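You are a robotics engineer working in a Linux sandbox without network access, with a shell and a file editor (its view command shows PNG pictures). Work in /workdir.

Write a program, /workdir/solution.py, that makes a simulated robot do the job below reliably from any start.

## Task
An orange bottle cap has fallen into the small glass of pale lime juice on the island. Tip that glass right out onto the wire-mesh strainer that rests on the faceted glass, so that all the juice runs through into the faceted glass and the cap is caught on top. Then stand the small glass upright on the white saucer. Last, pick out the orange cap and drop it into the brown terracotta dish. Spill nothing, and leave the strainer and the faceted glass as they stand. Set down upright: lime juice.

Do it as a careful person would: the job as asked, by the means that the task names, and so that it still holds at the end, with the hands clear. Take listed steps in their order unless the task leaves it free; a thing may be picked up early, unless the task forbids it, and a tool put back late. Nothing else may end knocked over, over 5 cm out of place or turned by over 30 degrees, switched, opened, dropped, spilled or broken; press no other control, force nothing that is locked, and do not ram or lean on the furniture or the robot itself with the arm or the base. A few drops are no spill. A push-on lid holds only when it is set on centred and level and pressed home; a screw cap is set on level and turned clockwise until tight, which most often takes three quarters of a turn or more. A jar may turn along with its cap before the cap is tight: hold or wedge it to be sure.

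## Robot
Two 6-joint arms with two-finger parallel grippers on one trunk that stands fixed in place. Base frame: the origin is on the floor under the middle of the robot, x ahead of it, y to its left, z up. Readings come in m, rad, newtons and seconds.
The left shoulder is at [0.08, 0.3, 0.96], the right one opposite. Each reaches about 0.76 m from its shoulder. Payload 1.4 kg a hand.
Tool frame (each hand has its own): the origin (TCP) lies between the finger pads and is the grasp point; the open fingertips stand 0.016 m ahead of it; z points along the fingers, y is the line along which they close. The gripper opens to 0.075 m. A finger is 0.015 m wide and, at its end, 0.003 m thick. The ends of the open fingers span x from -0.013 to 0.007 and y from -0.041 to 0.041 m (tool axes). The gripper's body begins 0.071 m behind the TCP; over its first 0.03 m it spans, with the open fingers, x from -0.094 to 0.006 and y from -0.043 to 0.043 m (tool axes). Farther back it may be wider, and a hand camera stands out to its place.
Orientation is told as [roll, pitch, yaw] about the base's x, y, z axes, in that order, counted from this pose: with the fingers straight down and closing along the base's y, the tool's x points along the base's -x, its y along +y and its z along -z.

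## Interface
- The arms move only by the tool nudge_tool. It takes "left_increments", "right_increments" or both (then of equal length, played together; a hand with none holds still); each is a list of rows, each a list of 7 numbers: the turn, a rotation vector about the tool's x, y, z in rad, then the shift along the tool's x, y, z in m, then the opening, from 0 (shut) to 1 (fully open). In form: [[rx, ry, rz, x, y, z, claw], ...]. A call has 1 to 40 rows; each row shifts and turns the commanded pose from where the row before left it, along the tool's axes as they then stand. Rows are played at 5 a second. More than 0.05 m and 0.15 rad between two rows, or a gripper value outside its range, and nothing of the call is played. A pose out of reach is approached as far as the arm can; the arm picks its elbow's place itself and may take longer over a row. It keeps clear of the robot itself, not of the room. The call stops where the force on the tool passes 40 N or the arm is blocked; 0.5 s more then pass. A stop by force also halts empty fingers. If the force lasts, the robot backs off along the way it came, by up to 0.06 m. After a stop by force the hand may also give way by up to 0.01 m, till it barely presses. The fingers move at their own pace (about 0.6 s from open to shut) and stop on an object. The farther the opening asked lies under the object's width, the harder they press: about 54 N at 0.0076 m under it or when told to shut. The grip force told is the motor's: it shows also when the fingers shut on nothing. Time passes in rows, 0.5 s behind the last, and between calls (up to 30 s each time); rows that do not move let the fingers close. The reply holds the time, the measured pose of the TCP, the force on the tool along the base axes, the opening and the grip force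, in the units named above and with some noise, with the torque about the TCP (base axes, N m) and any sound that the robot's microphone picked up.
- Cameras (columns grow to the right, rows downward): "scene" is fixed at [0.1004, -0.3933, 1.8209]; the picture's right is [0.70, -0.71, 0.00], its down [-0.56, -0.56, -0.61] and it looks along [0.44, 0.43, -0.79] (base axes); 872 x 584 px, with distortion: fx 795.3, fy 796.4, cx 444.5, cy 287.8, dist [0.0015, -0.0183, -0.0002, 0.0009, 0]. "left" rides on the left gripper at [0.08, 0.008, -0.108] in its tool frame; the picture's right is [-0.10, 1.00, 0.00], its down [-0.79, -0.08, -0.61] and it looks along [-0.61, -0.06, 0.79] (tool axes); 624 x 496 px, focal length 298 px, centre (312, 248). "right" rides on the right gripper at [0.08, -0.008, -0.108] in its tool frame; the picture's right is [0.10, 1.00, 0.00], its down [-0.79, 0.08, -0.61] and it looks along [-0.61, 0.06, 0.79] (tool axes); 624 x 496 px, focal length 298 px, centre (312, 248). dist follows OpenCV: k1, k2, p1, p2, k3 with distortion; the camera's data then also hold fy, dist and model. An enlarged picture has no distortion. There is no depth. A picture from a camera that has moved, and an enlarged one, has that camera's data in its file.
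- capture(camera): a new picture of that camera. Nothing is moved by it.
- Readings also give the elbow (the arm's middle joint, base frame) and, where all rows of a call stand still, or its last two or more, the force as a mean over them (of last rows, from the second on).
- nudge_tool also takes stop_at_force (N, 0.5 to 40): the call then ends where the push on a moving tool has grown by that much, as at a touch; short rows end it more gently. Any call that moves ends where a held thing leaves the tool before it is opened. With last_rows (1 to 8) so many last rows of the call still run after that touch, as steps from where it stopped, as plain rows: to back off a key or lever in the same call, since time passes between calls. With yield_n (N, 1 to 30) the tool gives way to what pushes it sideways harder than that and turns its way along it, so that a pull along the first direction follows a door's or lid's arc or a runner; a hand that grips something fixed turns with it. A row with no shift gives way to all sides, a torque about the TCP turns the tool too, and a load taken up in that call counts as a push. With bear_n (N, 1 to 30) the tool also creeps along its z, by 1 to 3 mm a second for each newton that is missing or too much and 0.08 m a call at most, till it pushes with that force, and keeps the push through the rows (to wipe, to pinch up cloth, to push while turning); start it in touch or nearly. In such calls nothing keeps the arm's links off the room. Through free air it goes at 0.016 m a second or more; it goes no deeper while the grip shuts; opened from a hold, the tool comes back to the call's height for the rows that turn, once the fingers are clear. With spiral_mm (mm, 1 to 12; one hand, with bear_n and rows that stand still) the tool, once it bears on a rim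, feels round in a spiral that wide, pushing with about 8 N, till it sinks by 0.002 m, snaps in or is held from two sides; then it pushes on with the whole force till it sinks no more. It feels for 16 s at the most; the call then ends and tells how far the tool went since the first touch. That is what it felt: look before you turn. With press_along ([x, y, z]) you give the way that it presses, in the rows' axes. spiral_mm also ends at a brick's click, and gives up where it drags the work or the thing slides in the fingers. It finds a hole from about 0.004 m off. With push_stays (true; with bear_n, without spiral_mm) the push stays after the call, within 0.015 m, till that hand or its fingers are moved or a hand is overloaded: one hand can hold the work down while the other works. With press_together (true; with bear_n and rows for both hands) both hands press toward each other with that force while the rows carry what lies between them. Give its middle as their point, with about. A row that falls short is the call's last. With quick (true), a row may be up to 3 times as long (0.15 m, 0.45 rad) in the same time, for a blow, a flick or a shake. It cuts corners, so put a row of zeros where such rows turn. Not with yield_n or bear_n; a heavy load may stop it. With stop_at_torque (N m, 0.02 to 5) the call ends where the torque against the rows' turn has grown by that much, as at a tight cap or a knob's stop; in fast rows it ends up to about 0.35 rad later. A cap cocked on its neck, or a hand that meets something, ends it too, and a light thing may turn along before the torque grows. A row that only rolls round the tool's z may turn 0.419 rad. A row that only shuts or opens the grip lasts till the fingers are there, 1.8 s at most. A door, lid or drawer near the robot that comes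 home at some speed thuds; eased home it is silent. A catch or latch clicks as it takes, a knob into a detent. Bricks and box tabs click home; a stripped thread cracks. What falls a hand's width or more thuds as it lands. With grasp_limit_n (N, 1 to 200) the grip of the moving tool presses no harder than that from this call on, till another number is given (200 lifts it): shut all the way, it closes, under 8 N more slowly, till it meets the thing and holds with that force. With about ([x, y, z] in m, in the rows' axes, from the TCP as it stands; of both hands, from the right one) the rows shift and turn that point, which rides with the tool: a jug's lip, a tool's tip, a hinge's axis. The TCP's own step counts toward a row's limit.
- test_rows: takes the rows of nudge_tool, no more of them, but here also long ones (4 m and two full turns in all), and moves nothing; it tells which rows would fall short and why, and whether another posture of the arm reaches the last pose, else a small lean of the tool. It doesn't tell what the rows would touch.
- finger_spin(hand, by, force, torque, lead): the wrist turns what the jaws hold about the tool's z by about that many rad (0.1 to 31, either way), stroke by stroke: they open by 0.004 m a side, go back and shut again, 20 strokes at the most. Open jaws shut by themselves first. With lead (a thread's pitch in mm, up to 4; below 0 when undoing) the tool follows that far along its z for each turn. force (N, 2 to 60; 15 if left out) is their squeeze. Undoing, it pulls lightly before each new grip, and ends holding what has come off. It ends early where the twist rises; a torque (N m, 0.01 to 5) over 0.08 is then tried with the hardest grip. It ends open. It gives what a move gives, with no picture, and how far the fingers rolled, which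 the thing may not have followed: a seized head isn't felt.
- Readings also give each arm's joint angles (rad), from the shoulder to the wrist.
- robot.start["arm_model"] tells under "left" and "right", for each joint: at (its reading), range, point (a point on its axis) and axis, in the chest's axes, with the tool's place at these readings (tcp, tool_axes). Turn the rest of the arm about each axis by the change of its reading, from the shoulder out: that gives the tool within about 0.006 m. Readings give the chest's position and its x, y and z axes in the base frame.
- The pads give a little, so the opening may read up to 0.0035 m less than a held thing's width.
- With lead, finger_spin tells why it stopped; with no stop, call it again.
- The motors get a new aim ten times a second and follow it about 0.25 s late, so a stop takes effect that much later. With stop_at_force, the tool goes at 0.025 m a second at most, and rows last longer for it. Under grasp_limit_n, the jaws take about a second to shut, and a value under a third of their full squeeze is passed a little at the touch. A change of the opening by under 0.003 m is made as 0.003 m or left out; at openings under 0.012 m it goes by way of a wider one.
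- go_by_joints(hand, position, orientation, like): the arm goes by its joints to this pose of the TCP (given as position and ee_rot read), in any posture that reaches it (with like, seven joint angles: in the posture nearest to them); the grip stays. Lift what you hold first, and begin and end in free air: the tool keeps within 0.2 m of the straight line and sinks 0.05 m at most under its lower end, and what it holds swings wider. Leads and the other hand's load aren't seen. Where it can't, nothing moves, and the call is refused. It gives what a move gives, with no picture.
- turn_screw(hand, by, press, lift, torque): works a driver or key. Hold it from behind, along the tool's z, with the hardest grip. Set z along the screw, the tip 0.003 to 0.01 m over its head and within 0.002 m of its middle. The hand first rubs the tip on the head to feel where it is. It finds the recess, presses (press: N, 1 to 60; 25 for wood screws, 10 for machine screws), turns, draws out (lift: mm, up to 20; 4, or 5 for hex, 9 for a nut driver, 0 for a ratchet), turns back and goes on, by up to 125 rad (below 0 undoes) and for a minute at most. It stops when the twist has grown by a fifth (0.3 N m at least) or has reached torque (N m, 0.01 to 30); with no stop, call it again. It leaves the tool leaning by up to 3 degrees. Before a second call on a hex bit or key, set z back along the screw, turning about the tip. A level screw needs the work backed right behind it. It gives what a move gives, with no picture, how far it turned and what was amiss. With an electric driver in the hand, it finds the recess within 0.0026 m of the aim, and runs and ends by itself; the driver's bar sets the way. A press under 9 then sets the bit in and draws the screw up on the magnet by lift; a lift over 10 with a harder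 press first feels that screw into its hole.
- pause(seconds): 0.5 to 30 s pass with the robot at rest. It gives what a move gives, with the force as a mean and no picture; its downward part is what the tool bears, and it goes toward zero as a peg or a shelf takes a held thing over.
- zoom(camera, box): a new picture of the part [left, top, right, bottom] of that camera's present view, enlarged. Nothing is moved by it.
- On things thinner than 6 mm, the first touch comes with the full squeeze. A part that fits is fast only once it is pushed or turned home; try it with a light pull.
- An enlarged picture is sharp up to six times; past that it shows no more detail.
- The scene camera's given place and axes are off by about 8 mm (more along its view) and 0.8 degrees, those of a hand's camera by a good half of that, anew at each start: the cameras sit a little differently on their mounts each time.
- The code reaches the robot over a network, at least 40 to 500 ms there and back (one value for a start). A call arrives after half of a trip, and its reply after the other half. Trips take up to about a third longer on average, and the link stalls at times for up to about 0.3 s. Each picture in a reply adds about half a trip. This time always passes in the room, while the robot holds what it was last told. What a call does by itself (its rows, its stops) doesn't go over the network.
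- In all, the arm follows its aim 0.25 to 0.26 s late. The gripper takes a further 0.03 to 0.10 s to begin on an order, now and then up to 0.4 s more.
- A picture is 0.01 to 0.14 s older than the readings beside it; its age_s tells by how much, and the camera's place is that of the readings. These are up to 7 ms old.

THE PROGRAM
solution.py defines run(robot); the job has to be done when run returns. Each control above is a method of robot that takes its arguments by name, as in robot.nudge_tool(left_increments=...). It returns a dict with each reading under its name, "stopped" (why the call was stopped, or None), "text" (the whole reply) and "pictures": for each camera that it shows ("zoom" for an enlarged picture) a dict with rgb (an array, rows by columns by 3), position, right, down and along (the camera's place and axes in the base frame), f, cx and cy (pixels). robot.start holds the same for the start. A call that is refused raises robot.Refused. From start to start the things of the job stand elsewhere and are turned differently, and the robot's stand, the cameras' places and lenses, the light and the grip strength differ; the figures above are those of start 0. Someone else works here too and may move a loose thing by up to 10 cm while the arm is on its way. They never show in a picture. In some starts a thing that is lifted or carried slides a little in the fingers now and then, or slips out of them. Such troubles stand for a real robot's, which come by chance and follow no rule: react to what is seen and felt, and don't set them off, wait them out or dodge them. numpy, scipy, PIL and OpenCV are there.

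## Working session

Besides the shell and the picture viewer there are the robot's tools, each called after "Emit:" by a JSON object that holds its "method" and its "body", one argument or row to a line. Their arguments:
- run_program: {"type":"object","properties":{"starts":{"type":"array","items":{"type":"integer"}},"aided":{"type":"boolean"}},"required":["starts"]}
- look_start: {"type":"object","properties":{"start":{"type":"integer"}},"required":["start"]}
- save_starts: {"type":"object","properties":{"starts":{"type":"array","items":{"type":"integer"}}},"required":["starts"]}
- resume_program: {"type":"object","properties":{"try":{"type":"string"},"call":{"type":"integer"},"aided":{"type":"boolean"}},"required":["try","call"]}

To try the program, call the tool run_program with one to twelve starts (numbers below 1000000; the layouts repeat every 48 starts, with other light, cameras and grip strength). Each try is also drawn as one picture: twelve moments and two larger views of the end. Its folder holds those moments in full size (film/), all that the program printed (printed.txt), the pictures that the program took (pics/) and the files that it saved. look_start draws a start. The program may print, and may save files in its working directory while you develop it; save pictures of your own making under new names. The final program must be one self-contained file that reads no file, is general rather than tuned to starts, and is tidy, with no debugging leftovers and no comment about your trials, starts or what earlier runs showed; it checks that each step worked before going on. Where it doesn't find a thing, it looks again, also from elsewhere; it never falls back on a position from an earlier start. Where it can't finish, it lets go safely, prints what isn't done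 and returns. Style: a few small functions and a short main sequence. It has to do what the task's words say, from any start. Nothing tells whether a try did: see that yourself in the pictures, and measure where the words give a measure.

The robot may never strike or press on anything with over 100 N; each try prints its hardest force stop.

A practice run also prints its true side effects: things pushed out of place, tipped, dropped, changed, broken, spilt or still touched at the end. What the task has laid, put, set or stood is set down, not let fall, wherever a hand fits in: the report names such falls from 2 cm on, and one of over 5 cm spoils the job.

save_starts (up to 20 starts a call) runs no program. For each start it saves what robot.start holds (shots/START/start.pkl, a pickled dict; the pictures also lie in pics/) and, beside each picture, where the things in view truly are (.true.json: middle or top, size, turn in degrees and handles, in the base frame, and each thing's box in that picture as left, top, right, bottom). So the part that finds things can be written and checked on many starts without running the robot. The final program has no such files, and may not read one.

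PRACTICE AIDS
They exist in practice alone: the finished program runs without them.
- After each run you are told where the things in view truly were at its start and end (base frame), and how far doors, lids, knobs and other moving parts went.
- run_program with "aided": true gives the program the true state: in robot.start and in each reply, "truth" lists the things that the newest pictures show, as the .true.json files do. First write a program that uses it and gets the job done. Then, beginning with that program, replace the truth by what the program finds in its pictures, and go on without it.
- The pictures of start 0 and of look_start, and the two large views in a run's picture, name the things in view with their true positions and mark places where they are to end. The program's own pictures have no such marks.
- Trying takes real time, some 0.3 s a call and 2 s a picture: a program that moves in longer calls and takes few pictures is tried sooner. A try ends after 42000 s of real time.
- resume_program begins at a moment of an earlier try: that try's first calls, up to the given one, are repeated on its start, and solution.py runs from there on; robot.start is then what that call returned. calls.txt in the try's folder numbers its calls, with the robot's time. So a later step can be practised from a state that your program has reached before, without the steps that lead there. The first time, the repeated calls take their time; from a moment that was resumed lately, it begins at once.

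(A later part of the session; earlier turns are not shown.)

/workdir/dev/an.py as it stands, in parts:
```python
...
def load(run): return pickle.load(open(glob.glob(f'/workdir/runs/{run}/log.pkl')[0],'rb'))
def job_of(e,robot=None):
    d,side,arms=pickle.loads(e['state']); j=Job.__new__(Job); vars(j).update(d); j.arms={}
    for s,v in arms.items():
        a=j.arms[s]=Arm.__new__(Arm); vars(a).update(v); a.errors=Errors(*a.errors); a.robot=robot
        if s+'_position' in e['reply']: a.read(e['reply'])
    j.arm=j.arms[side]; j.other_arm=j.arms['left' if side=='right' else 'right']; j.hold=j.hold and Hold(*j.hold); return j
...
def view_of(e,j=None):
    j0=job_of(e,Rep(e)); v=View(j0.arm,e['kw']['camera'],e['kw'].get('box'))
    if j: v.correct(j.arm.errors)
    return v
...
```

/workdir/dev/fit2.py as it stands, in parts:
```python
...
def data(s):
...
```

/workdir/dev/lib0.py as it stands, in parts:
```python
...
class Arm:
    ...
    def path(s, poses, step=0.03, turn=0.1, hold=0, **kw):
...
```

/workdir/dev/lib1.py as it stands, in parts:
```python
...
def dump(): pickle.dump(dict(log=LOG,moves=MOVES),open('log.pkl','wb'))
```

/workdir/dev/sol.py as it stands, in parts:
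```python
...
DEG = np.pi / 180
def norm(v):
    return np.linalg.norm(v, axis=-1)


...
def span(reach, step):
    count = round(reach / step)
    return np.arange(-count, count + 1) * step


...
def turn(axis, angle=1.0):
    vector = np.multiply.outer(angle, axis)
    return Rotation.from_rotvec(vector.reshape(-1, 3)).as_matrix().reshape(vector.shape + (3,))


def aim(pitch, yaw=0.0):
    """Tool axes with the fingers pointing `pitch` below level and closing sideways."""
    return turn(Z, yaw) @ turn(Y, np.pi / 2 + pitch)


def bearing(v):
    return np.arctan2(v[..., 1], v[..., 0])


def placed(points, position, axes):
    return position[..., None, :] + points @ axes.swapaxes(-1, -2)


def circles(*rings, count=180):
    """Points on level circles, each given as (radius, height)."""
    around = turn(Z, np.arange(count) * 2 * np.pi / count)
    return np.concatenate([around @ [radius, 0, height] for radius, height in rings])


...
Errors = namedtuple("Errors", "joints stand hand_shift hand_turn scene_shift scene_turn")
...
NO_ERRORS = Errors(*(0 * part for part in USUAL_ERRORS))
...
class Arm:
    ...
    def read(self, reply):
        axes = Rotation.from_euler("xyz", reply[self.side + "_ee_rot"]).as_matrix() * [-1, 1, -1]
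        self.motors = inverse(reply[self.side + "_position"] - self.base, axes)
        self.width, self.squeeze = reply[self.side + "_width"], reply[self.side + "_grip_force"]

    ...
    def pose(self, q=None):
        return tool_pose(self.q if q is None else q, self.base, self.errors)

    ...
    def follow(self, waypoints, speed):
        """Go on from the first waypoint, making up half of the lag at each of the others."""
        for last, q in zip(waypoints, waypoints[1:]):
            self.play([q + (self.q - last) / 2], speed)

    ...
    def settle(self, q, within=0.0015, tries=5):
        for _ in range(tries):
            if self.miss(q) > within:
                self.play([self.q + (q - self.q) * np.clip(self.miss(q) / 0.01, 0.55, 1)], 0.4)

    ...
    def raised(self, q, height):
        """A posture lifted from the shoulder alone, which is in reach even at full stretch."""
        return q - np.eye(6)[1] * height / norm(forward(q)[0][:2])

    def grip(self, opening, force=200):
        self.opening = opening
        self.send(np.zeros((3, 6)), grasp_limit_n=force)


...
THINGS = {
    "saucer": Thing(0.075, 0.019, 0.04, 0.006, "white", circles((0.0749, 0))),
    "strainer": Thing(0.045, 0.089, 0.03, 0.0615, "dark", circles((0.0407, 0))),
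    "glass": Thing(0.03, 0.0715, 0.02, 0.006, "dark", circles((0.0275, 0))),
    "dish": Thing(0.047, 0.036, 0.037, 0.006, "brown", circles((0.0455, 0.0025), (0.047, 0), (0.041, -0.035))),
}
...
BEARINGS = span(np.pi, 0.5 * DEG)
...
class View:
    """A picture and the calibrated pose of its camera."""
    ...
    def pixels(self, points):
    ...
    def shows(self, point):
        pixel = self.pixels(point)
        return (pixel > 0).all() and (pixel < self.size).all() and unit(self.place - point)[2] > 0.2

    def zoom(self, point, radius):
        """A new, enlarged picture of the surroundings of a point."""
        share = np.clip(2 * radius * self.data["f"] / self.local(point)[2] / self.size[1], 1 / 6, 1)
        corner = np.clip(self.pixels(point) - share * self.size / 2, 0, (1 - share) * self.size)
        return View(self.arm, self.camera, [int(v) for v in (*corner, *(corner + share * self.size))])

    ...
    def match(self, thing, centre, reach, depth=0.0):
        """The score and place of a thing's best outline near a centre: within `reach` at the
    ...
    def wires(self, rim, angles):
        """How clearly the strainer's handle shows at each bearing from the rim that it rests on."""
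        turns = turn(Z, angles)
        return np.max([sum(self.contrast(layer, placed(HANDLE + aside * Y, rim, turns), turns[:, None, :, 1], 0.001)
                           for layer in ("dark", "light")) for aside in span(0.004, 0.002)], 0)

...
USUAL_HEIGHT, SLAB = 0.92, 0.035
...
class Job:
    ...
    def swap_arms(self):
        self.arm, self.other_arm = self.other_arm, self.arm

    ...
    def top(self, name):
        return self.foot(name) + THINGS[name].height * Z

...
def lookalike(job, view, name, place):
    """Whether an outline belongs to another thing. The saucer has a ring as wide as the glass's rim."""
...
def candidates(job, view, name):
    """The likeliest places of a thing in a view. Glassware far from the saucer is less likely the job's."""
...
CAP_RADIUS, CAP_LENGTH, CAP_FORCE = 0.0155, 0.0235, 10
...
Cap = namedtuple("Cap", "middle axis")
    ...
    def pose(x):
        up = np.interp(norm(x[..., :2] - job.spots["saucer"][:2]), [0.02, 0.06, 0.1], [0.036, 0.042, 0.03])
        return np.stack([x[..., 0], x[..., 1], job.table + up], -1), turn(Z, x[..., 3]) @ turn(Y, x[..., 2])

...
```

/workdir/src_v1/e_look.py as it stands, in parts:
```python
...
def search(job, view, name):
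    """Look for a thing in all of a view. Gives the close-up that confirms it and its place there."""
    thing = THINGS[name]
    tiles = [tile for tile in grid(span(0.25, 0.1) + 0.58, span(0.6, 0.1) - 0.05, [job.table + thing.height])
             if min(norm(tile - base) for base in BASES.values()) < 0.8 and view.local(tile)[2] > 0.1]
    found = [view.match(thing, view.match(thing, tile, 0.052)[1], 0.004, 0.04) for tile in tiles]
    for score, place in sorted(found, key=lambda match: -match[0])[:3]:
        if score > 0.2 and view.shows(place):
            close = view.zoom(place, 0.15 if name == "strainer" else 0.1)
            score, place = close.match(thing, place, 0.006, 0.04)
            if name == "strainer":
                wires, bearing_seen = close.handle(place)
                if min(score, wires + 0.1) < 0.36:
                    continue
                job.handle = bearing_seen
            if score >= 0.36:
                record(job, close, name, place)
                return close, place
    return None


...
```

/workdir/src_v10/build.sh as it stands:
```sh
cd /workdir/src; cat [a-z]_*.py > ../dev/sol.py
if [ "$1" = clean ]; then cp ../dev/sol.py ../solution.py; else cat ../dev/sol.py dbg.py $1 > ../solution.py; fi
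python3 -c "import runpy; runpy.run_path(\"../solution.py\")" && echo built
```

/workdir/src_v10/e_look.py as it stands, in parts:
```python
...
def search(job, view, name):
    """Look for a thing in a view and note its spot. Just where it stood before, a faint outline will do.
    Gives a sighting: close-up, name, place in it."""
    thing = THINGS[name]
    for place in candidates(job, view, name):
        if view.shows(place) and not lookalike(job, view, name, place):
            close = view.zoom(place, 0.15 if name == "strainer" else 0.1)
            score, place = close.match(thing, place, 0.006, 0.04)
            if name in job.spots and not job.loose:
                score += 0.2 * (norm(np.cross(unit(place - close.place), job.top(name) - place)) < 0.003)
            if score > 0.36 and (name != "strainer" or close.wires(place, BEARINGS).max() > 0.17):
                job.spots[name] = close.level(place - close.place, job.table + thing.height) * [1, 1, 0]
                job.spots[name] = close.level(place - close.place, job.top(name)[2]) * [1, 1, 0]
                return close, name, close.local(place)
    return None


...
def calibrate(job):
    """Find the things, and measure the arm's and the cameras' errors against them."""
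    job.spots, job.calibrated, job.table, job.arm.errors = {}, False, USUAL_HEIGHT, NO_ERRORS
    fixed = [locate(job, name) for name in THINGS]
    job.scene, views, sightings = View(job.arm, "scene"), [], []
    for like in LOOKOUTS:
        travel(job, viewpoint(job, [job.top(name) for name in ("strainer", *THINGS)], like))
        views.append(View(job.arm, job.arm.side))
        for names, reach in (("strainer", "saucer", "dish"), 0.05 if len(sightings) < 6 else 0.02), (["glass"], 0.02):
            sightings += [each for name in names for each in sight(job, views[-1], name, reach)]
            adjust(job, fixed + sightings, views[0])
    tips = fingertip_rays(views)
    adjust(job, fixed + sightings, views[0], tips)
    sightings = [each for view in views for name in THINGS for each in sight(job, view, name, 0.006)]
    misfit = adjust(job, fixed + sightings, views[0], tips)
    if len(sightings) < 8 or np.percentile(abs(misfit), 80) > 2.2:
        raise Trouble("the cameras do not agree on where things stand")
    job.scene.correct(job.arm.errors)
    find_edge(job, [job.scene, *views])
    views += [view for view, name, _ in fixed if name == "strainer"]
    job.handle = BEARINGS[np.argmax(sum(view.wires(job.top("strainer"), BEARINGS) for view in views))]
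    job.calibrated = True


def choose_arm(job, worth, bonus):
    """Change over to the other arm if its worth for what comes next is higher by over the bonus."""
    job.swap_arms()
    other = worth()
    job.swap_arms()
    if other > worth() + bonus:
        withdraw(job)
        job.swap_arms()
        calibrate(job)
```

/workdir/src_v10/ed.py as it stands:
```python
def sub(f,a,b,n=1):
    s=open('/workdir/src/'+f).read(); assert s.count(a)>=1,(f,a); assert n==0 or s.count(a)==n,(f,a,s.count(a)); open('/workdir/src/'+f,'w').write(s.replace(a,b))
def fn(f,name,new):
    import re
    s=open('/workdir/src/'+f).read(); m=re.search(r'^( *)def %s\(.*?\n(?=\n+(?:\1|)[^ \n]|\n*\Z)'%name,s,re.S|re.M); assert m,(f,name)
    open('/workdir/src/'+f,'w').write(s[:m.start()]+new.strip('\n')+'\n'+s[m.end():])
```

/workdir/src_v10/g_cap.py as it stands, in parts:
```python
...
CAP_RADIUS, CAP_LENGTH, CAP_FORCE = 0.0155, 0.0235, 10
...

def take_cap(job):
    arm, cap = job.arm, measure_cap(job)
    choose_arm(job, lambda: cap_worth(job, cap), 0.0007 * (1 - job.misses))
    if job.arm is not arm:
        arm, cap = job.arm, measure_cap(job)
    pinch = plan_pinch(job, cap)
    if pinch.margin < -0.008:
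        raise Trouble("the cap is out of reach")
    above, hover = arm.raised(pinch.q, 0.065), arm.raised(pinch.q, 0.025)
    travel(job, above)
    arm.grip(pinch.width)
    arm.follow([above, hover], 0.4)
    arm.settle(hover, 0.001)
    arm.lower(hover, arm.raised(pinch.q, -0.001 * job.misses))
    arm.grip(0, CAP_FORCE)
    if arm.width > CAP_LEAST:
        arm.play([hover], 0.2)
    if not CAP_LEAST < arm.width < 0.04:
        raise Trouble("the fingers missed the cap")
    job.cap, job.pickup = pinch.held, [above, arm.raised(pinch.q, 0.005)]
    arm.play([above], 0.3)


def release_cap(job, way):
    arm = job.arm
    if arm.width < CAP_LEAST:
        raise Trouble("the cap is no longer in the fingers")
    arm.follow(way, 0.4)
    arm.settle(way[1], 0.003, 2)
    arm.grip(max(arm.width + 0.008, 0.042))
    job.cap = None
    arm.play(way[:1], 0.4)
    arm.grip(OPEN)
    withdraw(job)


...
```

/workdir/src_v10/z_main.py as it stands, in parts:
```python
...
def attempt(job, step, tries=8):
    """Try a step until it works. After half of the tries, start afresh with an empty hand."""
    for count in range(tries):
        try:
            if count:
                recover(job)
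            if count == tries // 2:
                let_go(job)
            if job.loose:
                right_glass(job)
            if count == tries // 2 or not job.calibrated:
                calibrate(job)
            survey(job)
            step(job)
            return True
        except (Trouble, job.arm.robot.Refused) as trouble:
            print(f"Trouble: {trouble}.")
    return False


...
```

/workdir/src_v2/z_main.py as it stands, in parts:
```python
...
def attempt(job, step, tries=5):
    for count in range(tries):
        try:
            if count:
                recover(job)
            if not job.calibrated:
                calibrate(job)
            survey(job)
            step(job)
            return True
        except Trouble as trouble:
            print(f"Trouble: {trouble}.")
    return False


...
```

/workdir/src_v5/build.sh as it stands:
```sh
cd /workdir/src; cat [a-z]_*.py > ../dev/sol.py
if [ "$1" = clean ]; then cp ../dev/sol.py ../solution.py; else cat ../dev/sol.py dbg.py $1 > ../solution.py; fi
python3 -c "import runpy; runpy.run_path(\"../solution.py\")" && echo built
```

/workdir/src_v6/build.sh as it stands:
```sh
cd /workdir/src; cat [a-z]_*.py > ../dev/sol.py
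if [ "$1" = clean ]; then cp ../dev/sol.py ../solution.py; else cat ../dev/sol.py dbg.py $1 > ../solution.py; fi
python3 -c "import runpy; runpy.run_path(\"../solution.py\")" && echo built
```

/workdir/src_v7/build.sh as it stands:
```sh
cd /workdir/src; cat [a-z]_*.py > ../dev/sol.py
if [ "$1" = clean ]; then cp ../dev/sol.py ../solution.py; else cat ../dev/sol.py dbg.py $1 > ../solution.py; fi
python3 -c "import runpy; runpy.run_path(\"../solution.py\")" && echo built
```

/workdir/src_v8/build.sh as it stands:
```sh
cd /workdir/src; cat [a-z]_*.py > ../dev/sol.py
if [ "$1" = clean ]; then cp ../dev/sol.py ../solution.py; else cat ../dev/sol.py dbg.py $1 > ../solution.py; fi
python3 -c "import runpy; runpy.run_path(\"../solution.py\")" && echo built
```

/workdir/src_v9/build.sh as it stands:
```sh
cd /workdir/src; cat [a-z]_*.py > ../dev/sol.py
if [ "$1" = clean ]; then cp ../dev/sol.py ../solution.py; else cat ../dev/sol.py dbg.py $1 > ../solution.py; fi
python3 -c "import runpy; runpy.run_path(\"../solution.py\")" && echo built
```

View /workdir/dev/m.png

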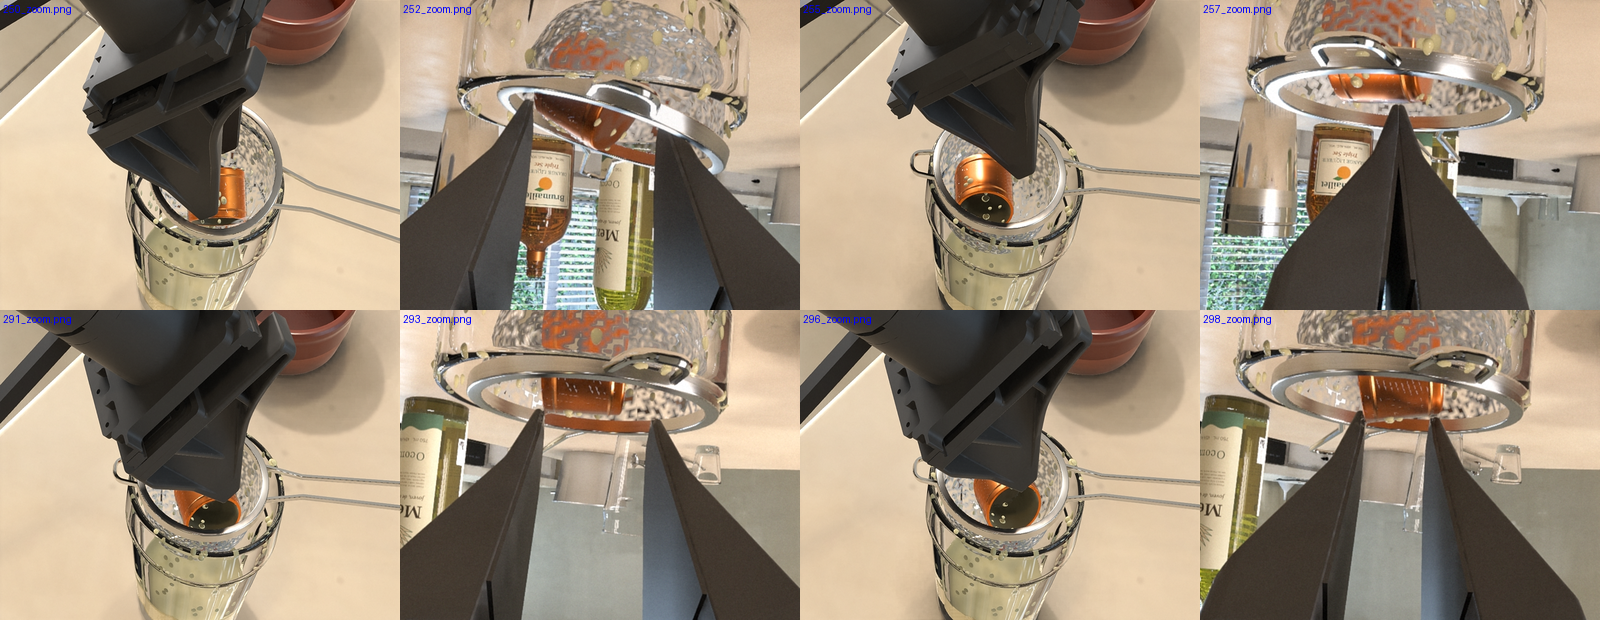

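```bash
cd /workdir/src && sh build.sh; cd /workdir/dev; cat > t7.py <<'E'
from an import *
import os
th=THINGS['strainer']; R={}
for d in sorted(glob.glob('/workdir/runs/06[2-7]*')):
    if not os.path.exists(d+'/log.pkl'): continue
    L=load(d[14:]); seen=set()
    for e in L:
        if e['call'] not in('capture','zoom'): continue
        j=job_of(e)
        if not j.calibrated or 'strainer' not in j.spots: continue
        kind='survey' if e['stack'][-1]=='survey' else 'hand' if 'close_ups' in e['stack'] and 'measure_cap' in e['stack'] and e['kw']['camera']!='scene' and e['call']=='capture' else None
        if not kind or (kind=='survey' and (kind,j.emptied) in seen): continue
        seen.add((kind,j.emptied)); v=view_of(e); rgb=v.data['rgb'].astype(np.float32); o=[]
        for lay in (-rgb[...,1]/25,-rgb[...,2]/21):
            v.layers['dark']=lay; top=j.top('strainer')
            o+=[v.match(th,top,0.004,0.008)[0], max(v.match(th,top+turn(Z,a)@[0.025,0,0],0.008)[0] for a in np.arange(4)*1.57)]
        R.setdefault((kind,j.emptied),[]).append(o)
np.set_printoptions(precision=2)
for k,v in R.items(): v=np.array(v); print(k,len(v),'mean',v.mean(0),'min',v.min(0),'max',v.max(0))
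E
timeout 550 python t7.py
```

```text
built
('survey', False) 27 mean [0.54 0.12 0.56 0.13] min [0.27 0.06 0.29 0.08] max [0.68 0.18 0.71 0.19]
('survey', True) 26 mean [0.43 0.11 0.46 0.12] min [0.17 0.07 0.19 0.08] max [0.63 0.15 0.67 0.17]
('hand', True) 58 mean [0.51 0.13 0.53 0.13] min [0.32 0.08 0.34 0.08] max [0.65 0.19 0.68 0.19]
('hand', False) 2 mean [0.38 0.16 0.4  0.16] min [0.25 0.15 0.25 0.16] max [0.52 0.16 0.54 0.16]
```

```bash
cd /workdir/dev; cat > t8.py <<'E'
# score/wires of every strainer candidate that got a close-up
from an import *
import sol
th=THINGS['strainer']; L=load('067_start1094'); out=[]
true=np.array([0.543,0.248,1.016])
for i,e in enumerate(L[:235]):
    if e['call']=='capture' and 'look_around' in e['stack']:
        j=job_of(e)
        if list(j.spots)!=['saucer']: continue
        v=view_of(e); k=i+1
        for place in candidates(j,v,'strainer'):
            if v.shows(place) and not lookalike(j,v,'strainer',place) and L[k]['call']=='zoom':
                c=view_of(L[k]); k+=1; s,p=c.match(th,place,0.006,0.04)
                out.append('%s d%.0f s%.2f w%.2f'%(e['kw']['camera'][0],norm(p-true)*1e3,s,c.wires(p,BEARINGS).max()))
print('; '.join(out))
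E
timeout 550 python t8.py
```

```text
s d12 s0.52 w0.73; s d12 s0.52 w0.72; s d12 s0.31 w0.69; s d64 s0.18 w0.14; s d137 s0.17 w0.16; r d587 s0.17 w0.23; r d608 s0.18 w0.18; r d297 s0.18 w0.10; r d350 s0.32 w0.19; r d246 s0.22 w0.19; r d413 s0.24 w0.15; r d269 s0.25 w0.14; r d26 s0.18 w0.48; r d86 s0.17 w0.15; r d394 s0.14 w0.16; r d329 s0.18 w0.13; r d509 s0.15 w0.18; r d147 s0.21 w0.25; r d383 s0.28 w0.15; r d129 s0.28 w0.27; r d25 s0.29 w0.67; r d66 s0.25 w0.70; r d82 s0.15 w0.19; s d12 s0.31 w0.70; s d132 s0.17 w0.15; s d95 s0.15 w0.20; r d588 s0.18 w0.24; r d610 s0.18 w0.19; r d346 s0.16 w0.09; r d311 s0.26 w0.23; r d250 s0.21 w0.23; r d268 s0.24 w0.14; r d44 s0.22 w0.60; r d123 s0.19 w0.12; r d320 s0.17 w0.16; r d130 s0.11 w0.18; r d420 s0.09 w0.21; r d136 s0.28 w0.23; r d383 s0.29 w0.16; r d490 s0.17 w0.19; r d34 s0.26 w0.69; r d244 s0.18 w0.12; r d319 s0.14 w0.08; s d12 s0.30 w0.71; s d50 s0.19 w0.12; s d120 s0.17 w0.14; r d588 s0.17 w0.26; r d609 s0.17 w0.19; r d299 s0.18 w0.11; r d350 s0.32 w0.19; r d413 s0.27 w0.14; r d274 s0.24 w0.15; r d44 s0.22 w0.61; r d134 s0.18 w0.11; r d300 s0.15 w0.12; r d146 s0.11 w0.18; r d521 s0.18 w0.11
```

```bash
cd /workdir/src && cat > /tmp/e2.py <<'E'
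from ed import *
sub('e_look.py','''            if score > 0.36 and (name != "strainer" or close.wires(place, BEARINGS).max() > 0.17):
''','''            if name == "strainer":
                score += np.interp(close.wires(place, BEARINGS).max(), [0.16, 0.17, 0.4, 0.7], [-1, 0, 0, 0.12])
            if score > 0.36:
''')
sub('e_look.py','''    job.spots, job.calibrated, job.table, job.arm.errors = {}, False, USUAL_HEIGHT, NO_ERRORS
''','''    if not job.calibrated:
        job.spots, job.table, job.arm.errors = {}, USUAL_HEIGHT, NO_ERRORS
    job.calibrated = False
''')
sub('e_look.py','''        job.swap_arms()
        calibrate(job)''','''        job.swap_arms()
        job.arm.errors = Errors(*job.arm.errors[:-2], *job.other_arm.errors[-2:])
        calibrate(job)''')
sub('z_main.py','''            if count == tries // 2 or not job.calibrated:
''','''            job.calibrated &= count != tries // 2
            if not job.calibrated:
''')
s=open('g_cap.py').read(); a=s.index('def take_cap'); b=s.index('def release_cap')
t=s[a:b].replace('''    arm.follow([above, hover], 0.4)
    arm.settle(hover, 0.001)
''','''    job.dbg=[tuple(cap),pinch.q]; mid=arm.raised(pinch.q,0.045)
    View(arm,arm.side).zoom(cap.middle,0.05)
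    arm.follow([above, mid], 0.4)
    View(arm,arm.side).zoom(cap.middle,0.05)
    arm.follow([mid, hover], 0.4)
    arm.settle(hover, 0.001)
    View(arm,arm.side).zoom(cap.middle,0.05)
''').replace('''    arm.grip(0, CAP_FORCE)
''','''    View(arm,arm.side).zoom(cap.middle,0.05)
    arm.grip(0, CAP_FORCE)
''')
open('peek2.py','w').write(t+"\nwrap('take_cap',lambda r,j:j.arm.width)\n")
E
PYTHONPATH=. python /tmp/e2.py && sh build.sh peek2.py
```

```text
built
```

Emit:
{"method": "run_program", "body": {
  "starts": [1093,1094,1043,1058,1080,1100,1105,1106,1107,1108,1109,1110],
  "aided": true
}}

```text
start 1093: the program ran to its end; ended at 433 s after 219 calls; force stops 0; side effects: none; picture: runs/071_start1093/film.png
truly, at the start (base frame, m): lime juice glass middle [0.521, -0.231, 0.954], turned -86.0 degrees; faceted glass middle [0.57, 0.025, 0.963], turned -119.0 degrees; salt saucer top [0.651, -0.195, 0.924], turned -88.0 degrees; bottle cap middle [0.521, -0.231, 0.935], turned -86.0 degrees; terracotta dish middle [0.484, 0.215, 0.937], turned -57.0 degrees; saucer middle [0.651, -0.195, 0.928], turned -88.0 degrees; tea strainer middle [0.619, 0.025, 1.009], turned -179.0 degrees; top left island unit drawer middle [0.637, 0.558, 0.78], slid to 0.0 (shut 0.0, open 0.475); right middle island unit door middle [0.486, -0.177, 0.51], turned to 0.0 degrees (shut 0.0, open 108.0); left middle island unit door middle [0.467, 0.11, 0.51], turned to 0.0 degrees (shut 0.0, open 108.0)
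truly, at the end (base frame, m): lime juice glass middle [0.651, -0.192, 0.96], turned -92.0 degrees; faceted glass middle [0.57, 0.025, 0.963], turned -119.0 degrees; bottle cap middle [0.494, 0.221, 0.94], turned 51.0 degrees; terracotta dish middle [0.484, 0.215, 0.937], turned -57.0 degrees
truly, parts that move: top left island unit drawer slides from 0 (shut) to 475 (open) mm: 0 at the start, 0 to 0 on the way, 0 at the end; right middle island unit door turns from 0 (shut) to 108 (open) degrees: 0 at the start, 0 to 0 on the way, 0 at the end; left middle island unit door turns from 0 (shut) to 108 (open) degrees: 0 at the start, 0 to 0 on the way, 0 at the end
Trouble: the fingers missed the cap.

start 1094: the program ran to its end; ended at 483 s after 280 calls; force stops 0; side effects: none; picture: runs/071_start1094/film.png
truly, at the start (base frame, m): lime juice glass middle [0.527, -0.052, 0.963], turned -93.0 degrees; faceted glass middle [0.543, 0.248, 0.972], turned 177.0 degrees; salt saucer top [0.669, -0.182, 0.934], turned -114.0 degrees; bottle cap middle [0.527, -0.052, 0.945], turned -93.0 degrees; terracotta dish middle [0.58, 0.391, 0.947], turned 170.0 degrees; tea strainer middle [0.565, 0.205, 1.019], turned 117.0 degrees; saucer middle [0.669, -0.182, 0.937], turned -114.0 degrees; right island unit drawer middle [0.676, -0.439, 0.791], slid to 0.0 (shut 0.0, open 0.475); left middle island unit door middle [0.513, 0.294, 0.52], turned to 0.0 degrees (shut 0.0, open 108.0)
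truly, at the end (base frame, m): lime juice glass middle [0.674, -0.18, 0.97], turned -118.0 degrees; faceted glass middle [0.543, 0.248, 0.972], turned 177.0 degrees; salt saucer top [0.669, -0.182, 0.934], turned -114.0 degrees; bottle cap middle [0.589, 0.395, 0.95], turned 4.0 degrees; terracotta dish middle [0.58, 0.391, 0.947], turned 170.0 degrees
truly, parts that move: right island unit drawer slides from 0 (shut) to 475 (open) mm: 0 at the start, 0 to 0 on the way, 0 at the end; left middle island unit door turns from 0 (shut) to 108 (open) degrees: 0 at the start, 0 to 0 on the way, 0 at the end; right middle island unit door turns from 0 (shut) to 108 (open) degrees: 0 at the start, 0 to 0 on the way, 0 at the end

start 1043: the program ran to its end; ended at 421 s after 232 calls; force stops 0; side effects: none; picture: runs/071_start1043/film.png
truly, at the start (base frame, m): lime juice glass middle [0.43, -0.24, 0.948], turned -88.0 degrees; faceted glass middle [0.517, -0.099, 0.957], turned 166.0 degrees; salt saucer top [0.579, -0.3, 0.918], turned 118.0 degrees; bottle cap middle [0.43, -0.24, 0.93], turned -88.0 degrees; terracotta dish middle [0.536, 0.227, 0.932], turned 43.0 degrees; saucer middle [0.579, -0.3, 0.922], turned 118.0 degrees; tea strainer middle [0.531, -0.145, 1.004], turned 106.0 degrees; right island unit drawer middle [0.609, -0.615, 0.775], slid to 0.0 (shut 0.0, open 0.475); top left island unit drawer middle [0.574, 0.544, 0.775], slid to 0.0 (shut 0.0, open 0.475); right middle island unit door middle [0.398, -0.185, 0.505], turned to 0.0 degrees (shut 0.0, open 108.0)
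truly, at the end (base frame, m): lime juice glass middle [0.58, -0.297, 0.954], turned -82.0 degrees; faceted glass middle [0.517, -0.099, 0.957], turned 166.0 degrees; salt saucer top [0.579, -0.3, 0.918], turned 118.0 degrees; bottle cap middle [0.552, 0.236, 0.93], turned -99.0 degrees; terracotta dish middle [0.536, 0.227, 0.932], turned 43.0 degrees
truly, parts that move: right island unit drawer slides from 0 (shut) to 475 (open) mm: 0 at the start, 0 to 0 on the way, 0 at the end; top left island unit drawer slides from 0 (shut) to 475 (open) mm: 0 at the start, 0 to 0 on the way, 0 at the end; right middle island unit door turns from 0 (shut) to 108 (open) degrees: 0 at the start, 0 to 0 on the way, 0 at the end

start 1058: the program ran to its end; ended at 383 s after 209 calls; force stops 0; side effects: none; picture: runs/071_start1058/film.png
truly, at the start (base frame, m): lime juice glass middle [0.527, -0.22, 0.953], turned -89.0 degrees; faceted glass middle [0.657, -0.013, 0.962], turned -64.0 degrees; salt saucer top [0.694, -0.176, 0.923], turned -88.0 degrees; bottle cap middle [0.526, -0.22, 0.935], turned -89.0 degrees; terracotta dish middle [0.514, 0.2, 0.936], turned 175.0 degrees; saucer middle [0.694, -0.176, 0.927], turned -88.0 degrees; right middle island unit door middle [0.494, -0.165, 0.509], turned to 0.0 degrees (shut 0.0, open 108.0)
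truly, at the end (base frame, m): lime juice glass middle [0.697, -0.177, 0.959], turned -101.0 degrees; faceted glass middle [0.657, -0.013, 0.962], turned -64.0 degrees; salt saucer top [0.694, -0.176, 0.923], turned -88.0 degrees; bottle cap middle [0.528, 0.186, 0.934], turned -171.0 degrees; terracotta dish middle [0.514, 0.2, 0.936], turned 175.0 degrees
truly, parts that move: right middle island unit door turns from 0 (shut) to 108 (open) degrees: 0 at the start, 0 to 0 on the way, 0 at the end; top left island unit drawer slides from 0 (shut) to 475 (open) mm: 0 at the start, 0 to 0 on the way, 0 at the end
Trouble: the glass slid down in the fingers.

start 1080: the program ran to its end; ended at 476 s after 283 calls; force stops 0; side effects: none; picture: runs/071_start1080/film.png
truly, at the start (base frame, m): lime juice glass middle [0.545, -0.276, 0.951], turned -89.0 degrees; faceted glass middle [0.665, -0.055, 0.96], turned 104.0 degrees; salt saucer top [0.693, -0.255, 0.921], turned 165.0 degrees; bottle cap middle [0.545, -0.276, 0.933], turned -89.0 degrees; terracotta dish middle [0.545, 0.193, 0.935], turned 169.0 degrees; saucer middle [0.693, -0.255, 0.925], turned 165.0 degrees; tea strainer middle [0.63, -0.089, 1.006], turned 44.0 degrees; top left island unit drawer middle [0.705, 0.506, 0.778], slid to 0.0 (shut 0.0, open 0.475); right middle island unit door middle [0.513, -0.22, 0.507], turned to 0.0 degrees (shut 0.0, open 108.0); second left island unit drawer middle [0.705, 0.506, 0.633], slid to 0.0 (shut 0.0, open 0.475)
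truly, at the end (base frame, m): lime juice glass middle [0.693, -0.255, 0.957], turned -101.0 degrees; faceted glass middle [0.665, -0.055, 0.96], turned 104.0 degrees; salt saucer top [0.693, -0.255, 0.921], turned 165.0 degrees; bottle cap middle [0.548, 0.192, 0.937], turned -27.0 degrees; terracotta dish middle [0.545, 0.193, 0.935], turned 169.0 degrees
truly, parts that move: top left island unit drawer slides from 0 (shut) to 475 (open) mm: 0 at the start, 0 to 0 on the way, 0 at the end; right middle island unit door turns from 0 (shut) to 108 (open) degrees: 0 at the start, 0 to 0 on the way, 0 at the end; second left island unit drawer slides from 0 (shut) to 475 (open) mm: 0 at the start, 0 to 0 on the way, 0 at the end
Trouble: the glass slid down in the fingers.
Trouble: stopped in row 5 (right hand): the held thing left the tool; the commanded pose is now the measured one.

start 1100: the program ran to its end; ended at 492 s after 302 calls; force stops 0; side effects: none; picture: runs/071_start1100/film.png
truly, at the start (base frame, m): lime juice glass middle [0.501, -0.258, 0.962], turned -128.0 degrees; faceted glass middle [0.65, -0.08, 0.971], turned -164.0 degrees; salt saucer top [0.555, -0.459, 0.932], turned -100.0 degrees; bottle cap middle [0.501, -0.258, 0.944], turned -128.0 degrees; terracotta dish middle [0.811, 0.132, 0.946], turned 40.0 degrees; saucer middle [0.555, -0.459, 0.936], turned -100.0 degrees; lime half middle [0.502, -0.783, 0.956], turned -48.0 degrees; lime half middle [0.549, -0.748, 0.956], turned -128.0 degrees
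truly, at the end (base frame, m): lime juice glass middle [0.559, -0.46, 0.968], turned -145.0 degrees; faceted glass middle [0.65, -0.08, 0.971], turned -164.0 degrees; salt saucer top [0.555, -0.459, 0.932], turned -100.0 degrees; bottle cap middle [0.792, 0.137, 0.948], turned -13.0 degrees; terracotta dish middle [0.811, 0.132, 0.946], turned 40.0 degrees; saucer middle [0.555, -0.459, 0.936], turned -100.0 degrees; sponge middle [0.344, -0.847, 0.942]; lime half middle [0.502, -0.783, 0.956], turned -48.0 degrees
truly, parts that move: right middle island unit door turns from 0 (shut) to 108 (open) degrees: 0 at the start, 0 to 0 on the way, 0 at the end; right island unit drawer slides from 0 (shut) to 475 (open) mm: 0 at the start, 0 to 0 on the way, 0 at the end
Trouble: the glass slid down in the fingers.

start 1105: the program ran to its end; ended at 304 s after 169 calls; force stops 0; side effects: none; picture: runs/071_start1105/film.png
truly, at the start (base frame, m): lime juice glass middle [0.538, -0.262, 0.957], turned -90.0 degrees; faceted glass middle [0.601, -0.04, 0.966], turned -68.0 degrees; salt saucer top [0.717, -0.362, 0.927], turned -86.0 degrees; bottle cap middle [0.538, -0.261, 0.938], turned -90.0 degrees; terracotta dish middle [0.645, 0.131, 0.94], turned -96.0 degrees; saucer middle [0.717, -0.362, 0.931], turned -86.0 degrees; tea strainer middle [0.631, -0.002, 1.012], turned -128.0 degrees; right middle island unit door middle [0.507, -0.205, 0.513], turned to 0.0 degrees (shut 0.0, open 108.0)
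truly, at the end (base frame, m): lime juice glass middle [0.716, -0.36, 0.963], turned -105.0 degrees; faceted glass middle [0.601, -0.04, 0.966], turned -68.0 degrees; bottle cap middle [0.641, 0.137, 0.943], turned 22.0 degrees; terracotta dish middle [0.645, 0.131, 0.94], turned -96.0 degrees
truly, parts that move: right middle island unit door turns from 0 (shut) to 108 (open) degrees: 0 at the start, 0 to 0 on the way, 0 at the end; top left island unit drawer slides from 0 (shut) to 475 (open) mm: 0 at the start, 0 to 0 on the way, 0 at the end

start 1106: the program ran to its end; ended at 466 s after 222 calls; force stops 0; side effects: none; picture: runs/071_start1106/film.png
truly, at the start (base frame, m): lime juice glass middle [0.427, -0.223, 0.948], turned -89.0 degrees; faceted glass middle [0.557, -0.015, 0.957], turned -64.0 degrees; salt saucer top [0.594, -0.179, 0.918], turned -88.0 degrees; bottle cap middle [0.427, -0.223, 0.93], turned -89.0 degrees; terracotta dish middle [0.414, 0.197, 0.932], turned 175.0 degrees; tea strainer middle [0.584, 0.025, 1.003], turned -124.0 degrees; pint glass middle [0.71, 0.484, 0.987], turned -89.0 degrees
truly, at the end (base frame, m): lime juice glass middle [0.595, -0.177, 0.954], turned -88.0 degrees; faceted glass middle [0.557, -0.015, 0.957], turned -64.0 degrees; bottle cap middle [0.426, 0.195, 0.934], turned 93.0 degrees; terracotta dish middle [0.414, 0.197, 0.932], turned 175.0 degrees
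truly, parts that move: right middle island unit door turns from 0 (shut) to 108 (open) degrees: 0 at the start, 0 to 0 on the way, 0 at the end

start 1107: the program ran to its end; ended at 321 s after 166 calls; force stops 0; side effects: none; picture: runs/071_start1107/film.png
truly, at the start (base frame, m): lime juice glass middle [0.49, -0.249, 0.96], turned -85.0 degrees; faceted glass middle [0.493, -0.134, 0.969], turned -33.0 degrees; salt saucer top [0.664, -0.144, 0.931], turned 175.0 degrees; bottle cap middle [0.49, -0.249, 0.942], turned -85.0 degrees; terracotta dish middle [0.559, 0.127, 0.944], turned 146.0 degrees; tea strainer middle [0.496, -0.086, 1.016], turned -93.0 degrees; saucer middle [0.664, -0.144, 0.934], turned 175.0 degrees; right middle island unit door middle [0.454, -0.196, 0.517], turned to 0.0 degrees (shut 0.0, open 108.0); top left island unit drawer middle [0.59, 0.543, 0.787], slid to 0.0 (shut 0.0, open 0.475)
truly, at the end (base frame, m): lime juice glass middle [0.665, -0.144, 0.967], turned -57.0 degrees; faceted glass middle [0.493, -0.134, 0.969], turned -33.0 degrees; bottle cap middle [0.564, 0.14, 0.942], turned 163.0 degrees; terracotta dish middle [0.559, 0.127, 0.944], turned 146.0 degrees
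truly, parts that move: right middle island unit door turns from 0 (shut) to 108 (open) degrees: 0 at the start, 0 to 0 on the way, 0 at the end; top left island unit drawer slides from 0 (shut) to 475 (open) mm: 0 at the start, 0 to 0 on the way, 0 at the end

start 1108: the program ran to its end; ended at 361 s after 207 calls; force stops 0; side effects: none; picture: runs/071_start1108/film.png
truly, at the start (base frame, m): lime juice glass middle [0.565, -0.122, 0.947], turned -91.0 degrees; faceted glass middle [0.531, 0.121, 0.956], turned -100.0 degrees; salt saucer top [0.709, -0.236, 0.917], turned 6.0 degrees; terracotta dish middle [0.539, 0.261, 0.93], turned -61.0 degrees; tea strainer middle [0.576, 0.138, 1.002], turned -160.0 degrees; saucer middle [0.709, -0.236, 0.921], turned 6.0 degrees; right island unit drawer middle [0.723, -0.506, 0.774], slid to 0.0 (shut 0.0, open 0.475)
truly, at the end (base frame, m): lime juice glass middle [0.71, -0.232, 0.953], turned -99.0 degrees; faceted glass middle [0.531, 0.121, 0.956], turned -100.0 degrees; salt saucer top [0.709, -0.236, 0.917], turned 6.0 degrees; bottle cap middle [0.519, 0.259, 0.929], turned -142.0 degrees; terracotta dish middle [0.539, 0.261, 0.93], turned -61.0 degrees
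truly, parts that move: right island unit drawer slides from 0 (shut) to 475 (open) mm: 0 at the start, 0 to 0 on the way, 0 at the end; right middle island unit door turns from 0 (shut) to 108 (open) degrees: 0 at the start, 0 to 0 on the way, 0 at the end

start 1109: the program ran to its end; ended at 309 s after 182 calls; force stops 0; side effects: none; picture: runs/071_start1109/film.png
truly, at the start (base frame, m): lime juice glass middle [0.438, -0.275, 0.965], turned -95.0 degrees; faceted glass middle [0.451, 0.036, 0.974], turned 130.0 degrees; salt saucer top [0.592, -0.351, 0.935], turned 98.0 degrees; bottle cap middle [0.438, -0.275, 0.947], turned -95.0 degrees; terracotta dish middle [0.451, 0.223, 0.948], turned 6.0 degrees; tea strainer middle [0.434, -0.01, 1.02], turned 70.0 degrees; saucer middle [0.592, -0.351, 0.939], turned 98.0 degrees
truly, at the end (base frame, m): lime juice glass middle [0.592, -0.351, 0.971], turned -105.0 degrees; faceted glass middle [0.451, 0.036, 0.974], turned 130.0 degrees; salt saucer top [0.592, -0.351, 0.935], turned 98.0 degrees; bottle cap middle [0.434, 0.213, 0.951], turned -145.0 degrees; terracotta dish middle [0.451, 0.223, 0.948], turned 6.0 degrees
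truly, parts that move: right middle island unit door turns from 0 (shut) to 108 (open) degrees: 0 at the start, 0 to 0 on the way, 0 at the end; top left island unit drawer slides from 0 (shut) to 475 (open) mm: 0 at the start, 0 to 0 on the way, 0 at the end

start 1110: the program ran to its end; ended at 480 s after 259 calls; force stops 0; side effects: none; picture: runs/071_start1110/film.png
truly, at the start (base frame, m): lime juice glass middle [0.447, -0.291, 0.962], turned -88.0 degrees; faceted glass middle [0.415, -0.159, 0.971], turned -143.0 degrees; salt saucer top [0.625, -0.424, 0.933], turned -2.0 degrees; bottle cap middle [0.447, -0.291, 0.944], turned -88.0 degrees; terracotta dish middle [0.545, 0.096, 0.946], turned 128.0 degrees; tea strainer middle [0.459, -0.179, 1.018], turned 157.0 degrees; saucer middle [0.625, -0.424, 0.936], turned -2.0 degrees; top left island unit drawer middle [0.594, 0.493, 0.789], slid to 0.0 (shut 0.0, open 0.475); pint glass middle [0.729, 0.416, 1.001], turned -88.0 degrees
truly, at the end (base frame, m): lime juice glass middle [0.624, -0.424, 0.969], turned 67.0 degrees; faceted glass middle [0.415, -0.159, 0.971], turned -143.0 degrees; salt saucer top [0.625, -0.424, 0.933], turned -2.0 degrees; bottle cap middle [0.544, 0.104, 0.949], turned -49.0 degrees; terracotta dish middle [0.545, 0.096, 0.946], turned 128.0 degrees; tea strainer middle [0.459, -0.176, 1.018], turned 153.0 degrees
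truly, parts that move: top left island unit drawer slides from 0 (shut) to 475 (open) mm: 0 at the start, 0 to 0 on the way, 0 at the end; right middle island unit door turns from 0 (shut) to 108 (open) degrees: 0 at the start, 0 to 0 on the way, 0 at the end; left middle island unit door turns from 0 (shut) to 108 (open) degrees: 0 at the start, 0 to 0 on the way, 0 at the end
Trouble: stopped in row 10 (right hand): the held thing left the tool; the commanded pose is now the measured one.
```

```bash
cd /workdir/dev; cat > lu0.py <<'E'
from an import *
D=[]
for d in sorted(glob.glob('/workdir/runs/071*')):
    L=load(d[14:]); cur=[]
    for i,e in enumerate(L):
        if e['stack'][-2:]==['take_cap','zoom']: cur.append(e)
        if e['stack'][-2:]==['take_cap','grip'] and e['kw']['grasp_limit_n']<100:
            before=[x['truth']['bottle cap'] for x in L[:cur[0]['n']] if 'bottle cap' in x['truth']][-1]
            D.append((d[23:],cur,before,e['truth'].get('bottle cap'),e['reply'])); cur=[]
pickle.dump(D,open('lu.pkl','wb'))
E
python lu0.py; cat > lu.py <<'E'
from an import *
from PIL import Image
D=pickle.load(open('lu.pkl','rb')); T=[]
SIDE=circles(*[(CAP_RADIUS,z) for z in np.linspace(-CAP_LENGTH/2,CAP_LENGTH/2,24)],count=24)
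def body(cap): return placed(SIDE,cap.middle,aim(-np.arcsin(cap.axis[2]),bearing(cap.axis)))
def shift(v,cap,y):
    s=span(0.009,0.0003); px=v.pixels(body(cap)+np.outer(s,y)[:,None])
    c=cv2.remap(np.clip(v.layers['orange'],0,1),px,None,cv2.INTER_LINEAR).mean(1)
    return s[np.argmax(c-3*abs(s))],c.max()
for name,es,b,a,rep in D:
    o=name; row=[]
    for e in es:
        j=job_of(e); v=view_of(e); cap=Cap(*j.dbg[0]); p,R=j.arm.pose(j.dbg[1]); y=R[:,1]
        s,c=shift(v,cap,y); alt=[shift(v,Cap(cap.middle+k*y,cap.axis),y)[0]+k for k in(-0.004,0.004)]
        o+=' | %4.1f (%4.1f %4.1f) c%2d'%(s*1e3,alt[0]*1e3,alt[1]*1e3,c*100)
        im=v.data['rgb'].copy(); cv2.polylines(im,[cv2.convexHull(v.pixels(body(cap)).astype(np.int32))],True,(0,255,0),2); row.append(cv2.resize(im,(200,160),interpolation=cv2.INTER_AREA))
    o+=' pitch %d skew %d hand %.1f'%(np.arcsin(-R[2,2])/DEG,np.arccos(abs(y@cap.axis))/DEG,(j.arm.pose()[0]-cap.middle)@y*1e3)
    if a: o+=' pushed %.1f'%((np.array(a['centre'])-b['centre'])@y*1e3)
    print(o); T.append(np.hstack(row))
if len(T)%2: T.append(0*T[0])
Image.fromarray(np.vstack([np.hstack(T[i:i+2]) for i in range(0,len(T),2)])).save('m.png')
E
python lu.py
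```

```text
1043 |  0.0 ( 0.2  0.1) c21 |  0.3 ( 0.2  0.4) c22 |  0.9 ( 1.1  1.0) c11 |  0.3 ( 0.2  0.4) c11 pitch 40 skew 89 hand -0.7 pushed -2.1
1058 |  1.2 ( 1.1  1.0) c35 |  0.9 ( 0.8  1.6) c30 |  0.9 ( 1.1  1.0) c27 |  0.0 (-0.1  0.4) c14 pitch 22 skew 4 hand -0.8 pushed 0.0
1080 | -1.8 (-1.9 -1.7) c21 | -1.5 (-4.0 -1.4) c12 | -0.9 (-4.0  3.1) c 9 | -0.3 (-4.6  3.7) c11 pitch 18 skew 1 hand 0.8 pushed 2.2
1093 | -4.2 (-4.3 -4.1) c44 | -4.5 (-4.6 -4.7) c42 | -3.9 (-4.0 -4.1) c37 | -3.3 (-3.4 -2.3) c28 pitch 45 skew 1 hand -1.7 pushed 7.2
1093 | -4.2 (-4.0 -4.1) c52 | -4.2 (-4.0 -4.1) c47 | -4.8 (-4.9 -5.0) c35 | -4.2 (-4.3 -4.1) c30 pitch 43 skew 1 hand -1.1 pushed 3.2
1094 | -0.3 (-0.4 -0.2) c52 | -0.6 (-0.7 -0.8) c47 |  0.0 (-1.0  0.1) c43 |  0.0 (-1.0  0.1) c36 pitch 61 skew 1 hand -0.7 pushed -2.2
1100 |  0.9 ( 0.8  1.9) c37 |  0.0 ( 1.1  1.9) c32 |  0.0 ( 0.2  0.1) c33 |  0.0 (-0.1 -0.2) c13 pitch 34 skew 0 hand 0.1 pushed 1.7
1100 |  3.6 (-3.4  3.7) c10 |  1.2 (-8.2  1.6) c 6 | -1.8 (-1.9  2.5) c 5 | -2.4 (-4.0  4.9) c 4 pitch 22 skew 89 hand -1.4 pushed -0.8
1105 |  1.5 ( 1.4  1.6) c42 |  1.5 ( 1.4  2.5) c44 |  0.9 ( 0.8  1.0) c35 |  0.3 ( 0.2  1.3) c14 pitch 39 skew 0 hand 0.7 pushed 0.0
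1106 | -0.9 (-1.3  1.6) c46 | -0.3 (-1.0  2.2) c37 |  0.0 (-0.1  3.4) c28 |  2.1 (-5.5  5.8) c12 pitch 41 skew 89 hand -0.1 pushed 0.3
1107 | -0.3 (-0.4 -0.2) c30 |  0.0 (-0.1 -0.2) c30 | -0.6 (-0.7 -0.5) c29 | -2.1 (-2.2 -2.3) c24 pitch 67 skew 88 hand 1.3 pushed 2.1
1108 | -2.1 (-1.9 -1.4) c72 | -0.3 (-1.9 -0.2) c66 | -0.3 (-2.2 -0.2) c60 | -2.7 (-2.8 -2.9) c43 pitch 60 skew 89 hand 0.5 pushed 0.9
1109 |  1.2 ( 1.1  2.2) c53 |  3.0 ( 2.9  3.1) c49 |  1.8 ( 1.7  2.5) c43 |  0.0 ( 0.2  0.1) c46 pitch 59 skew 2 hand 1.5 pushed 1.4
1110 |  0.3 ( 0.2  0.1) c68 |  0.3 ( 0.5  0.4) c70 |  0.3 ( 0.2  0.4) c68 |  0.9 ( 1.1  1.0) c33 pitch 61 skew 89 hand -0.3 pushed -2.9
```

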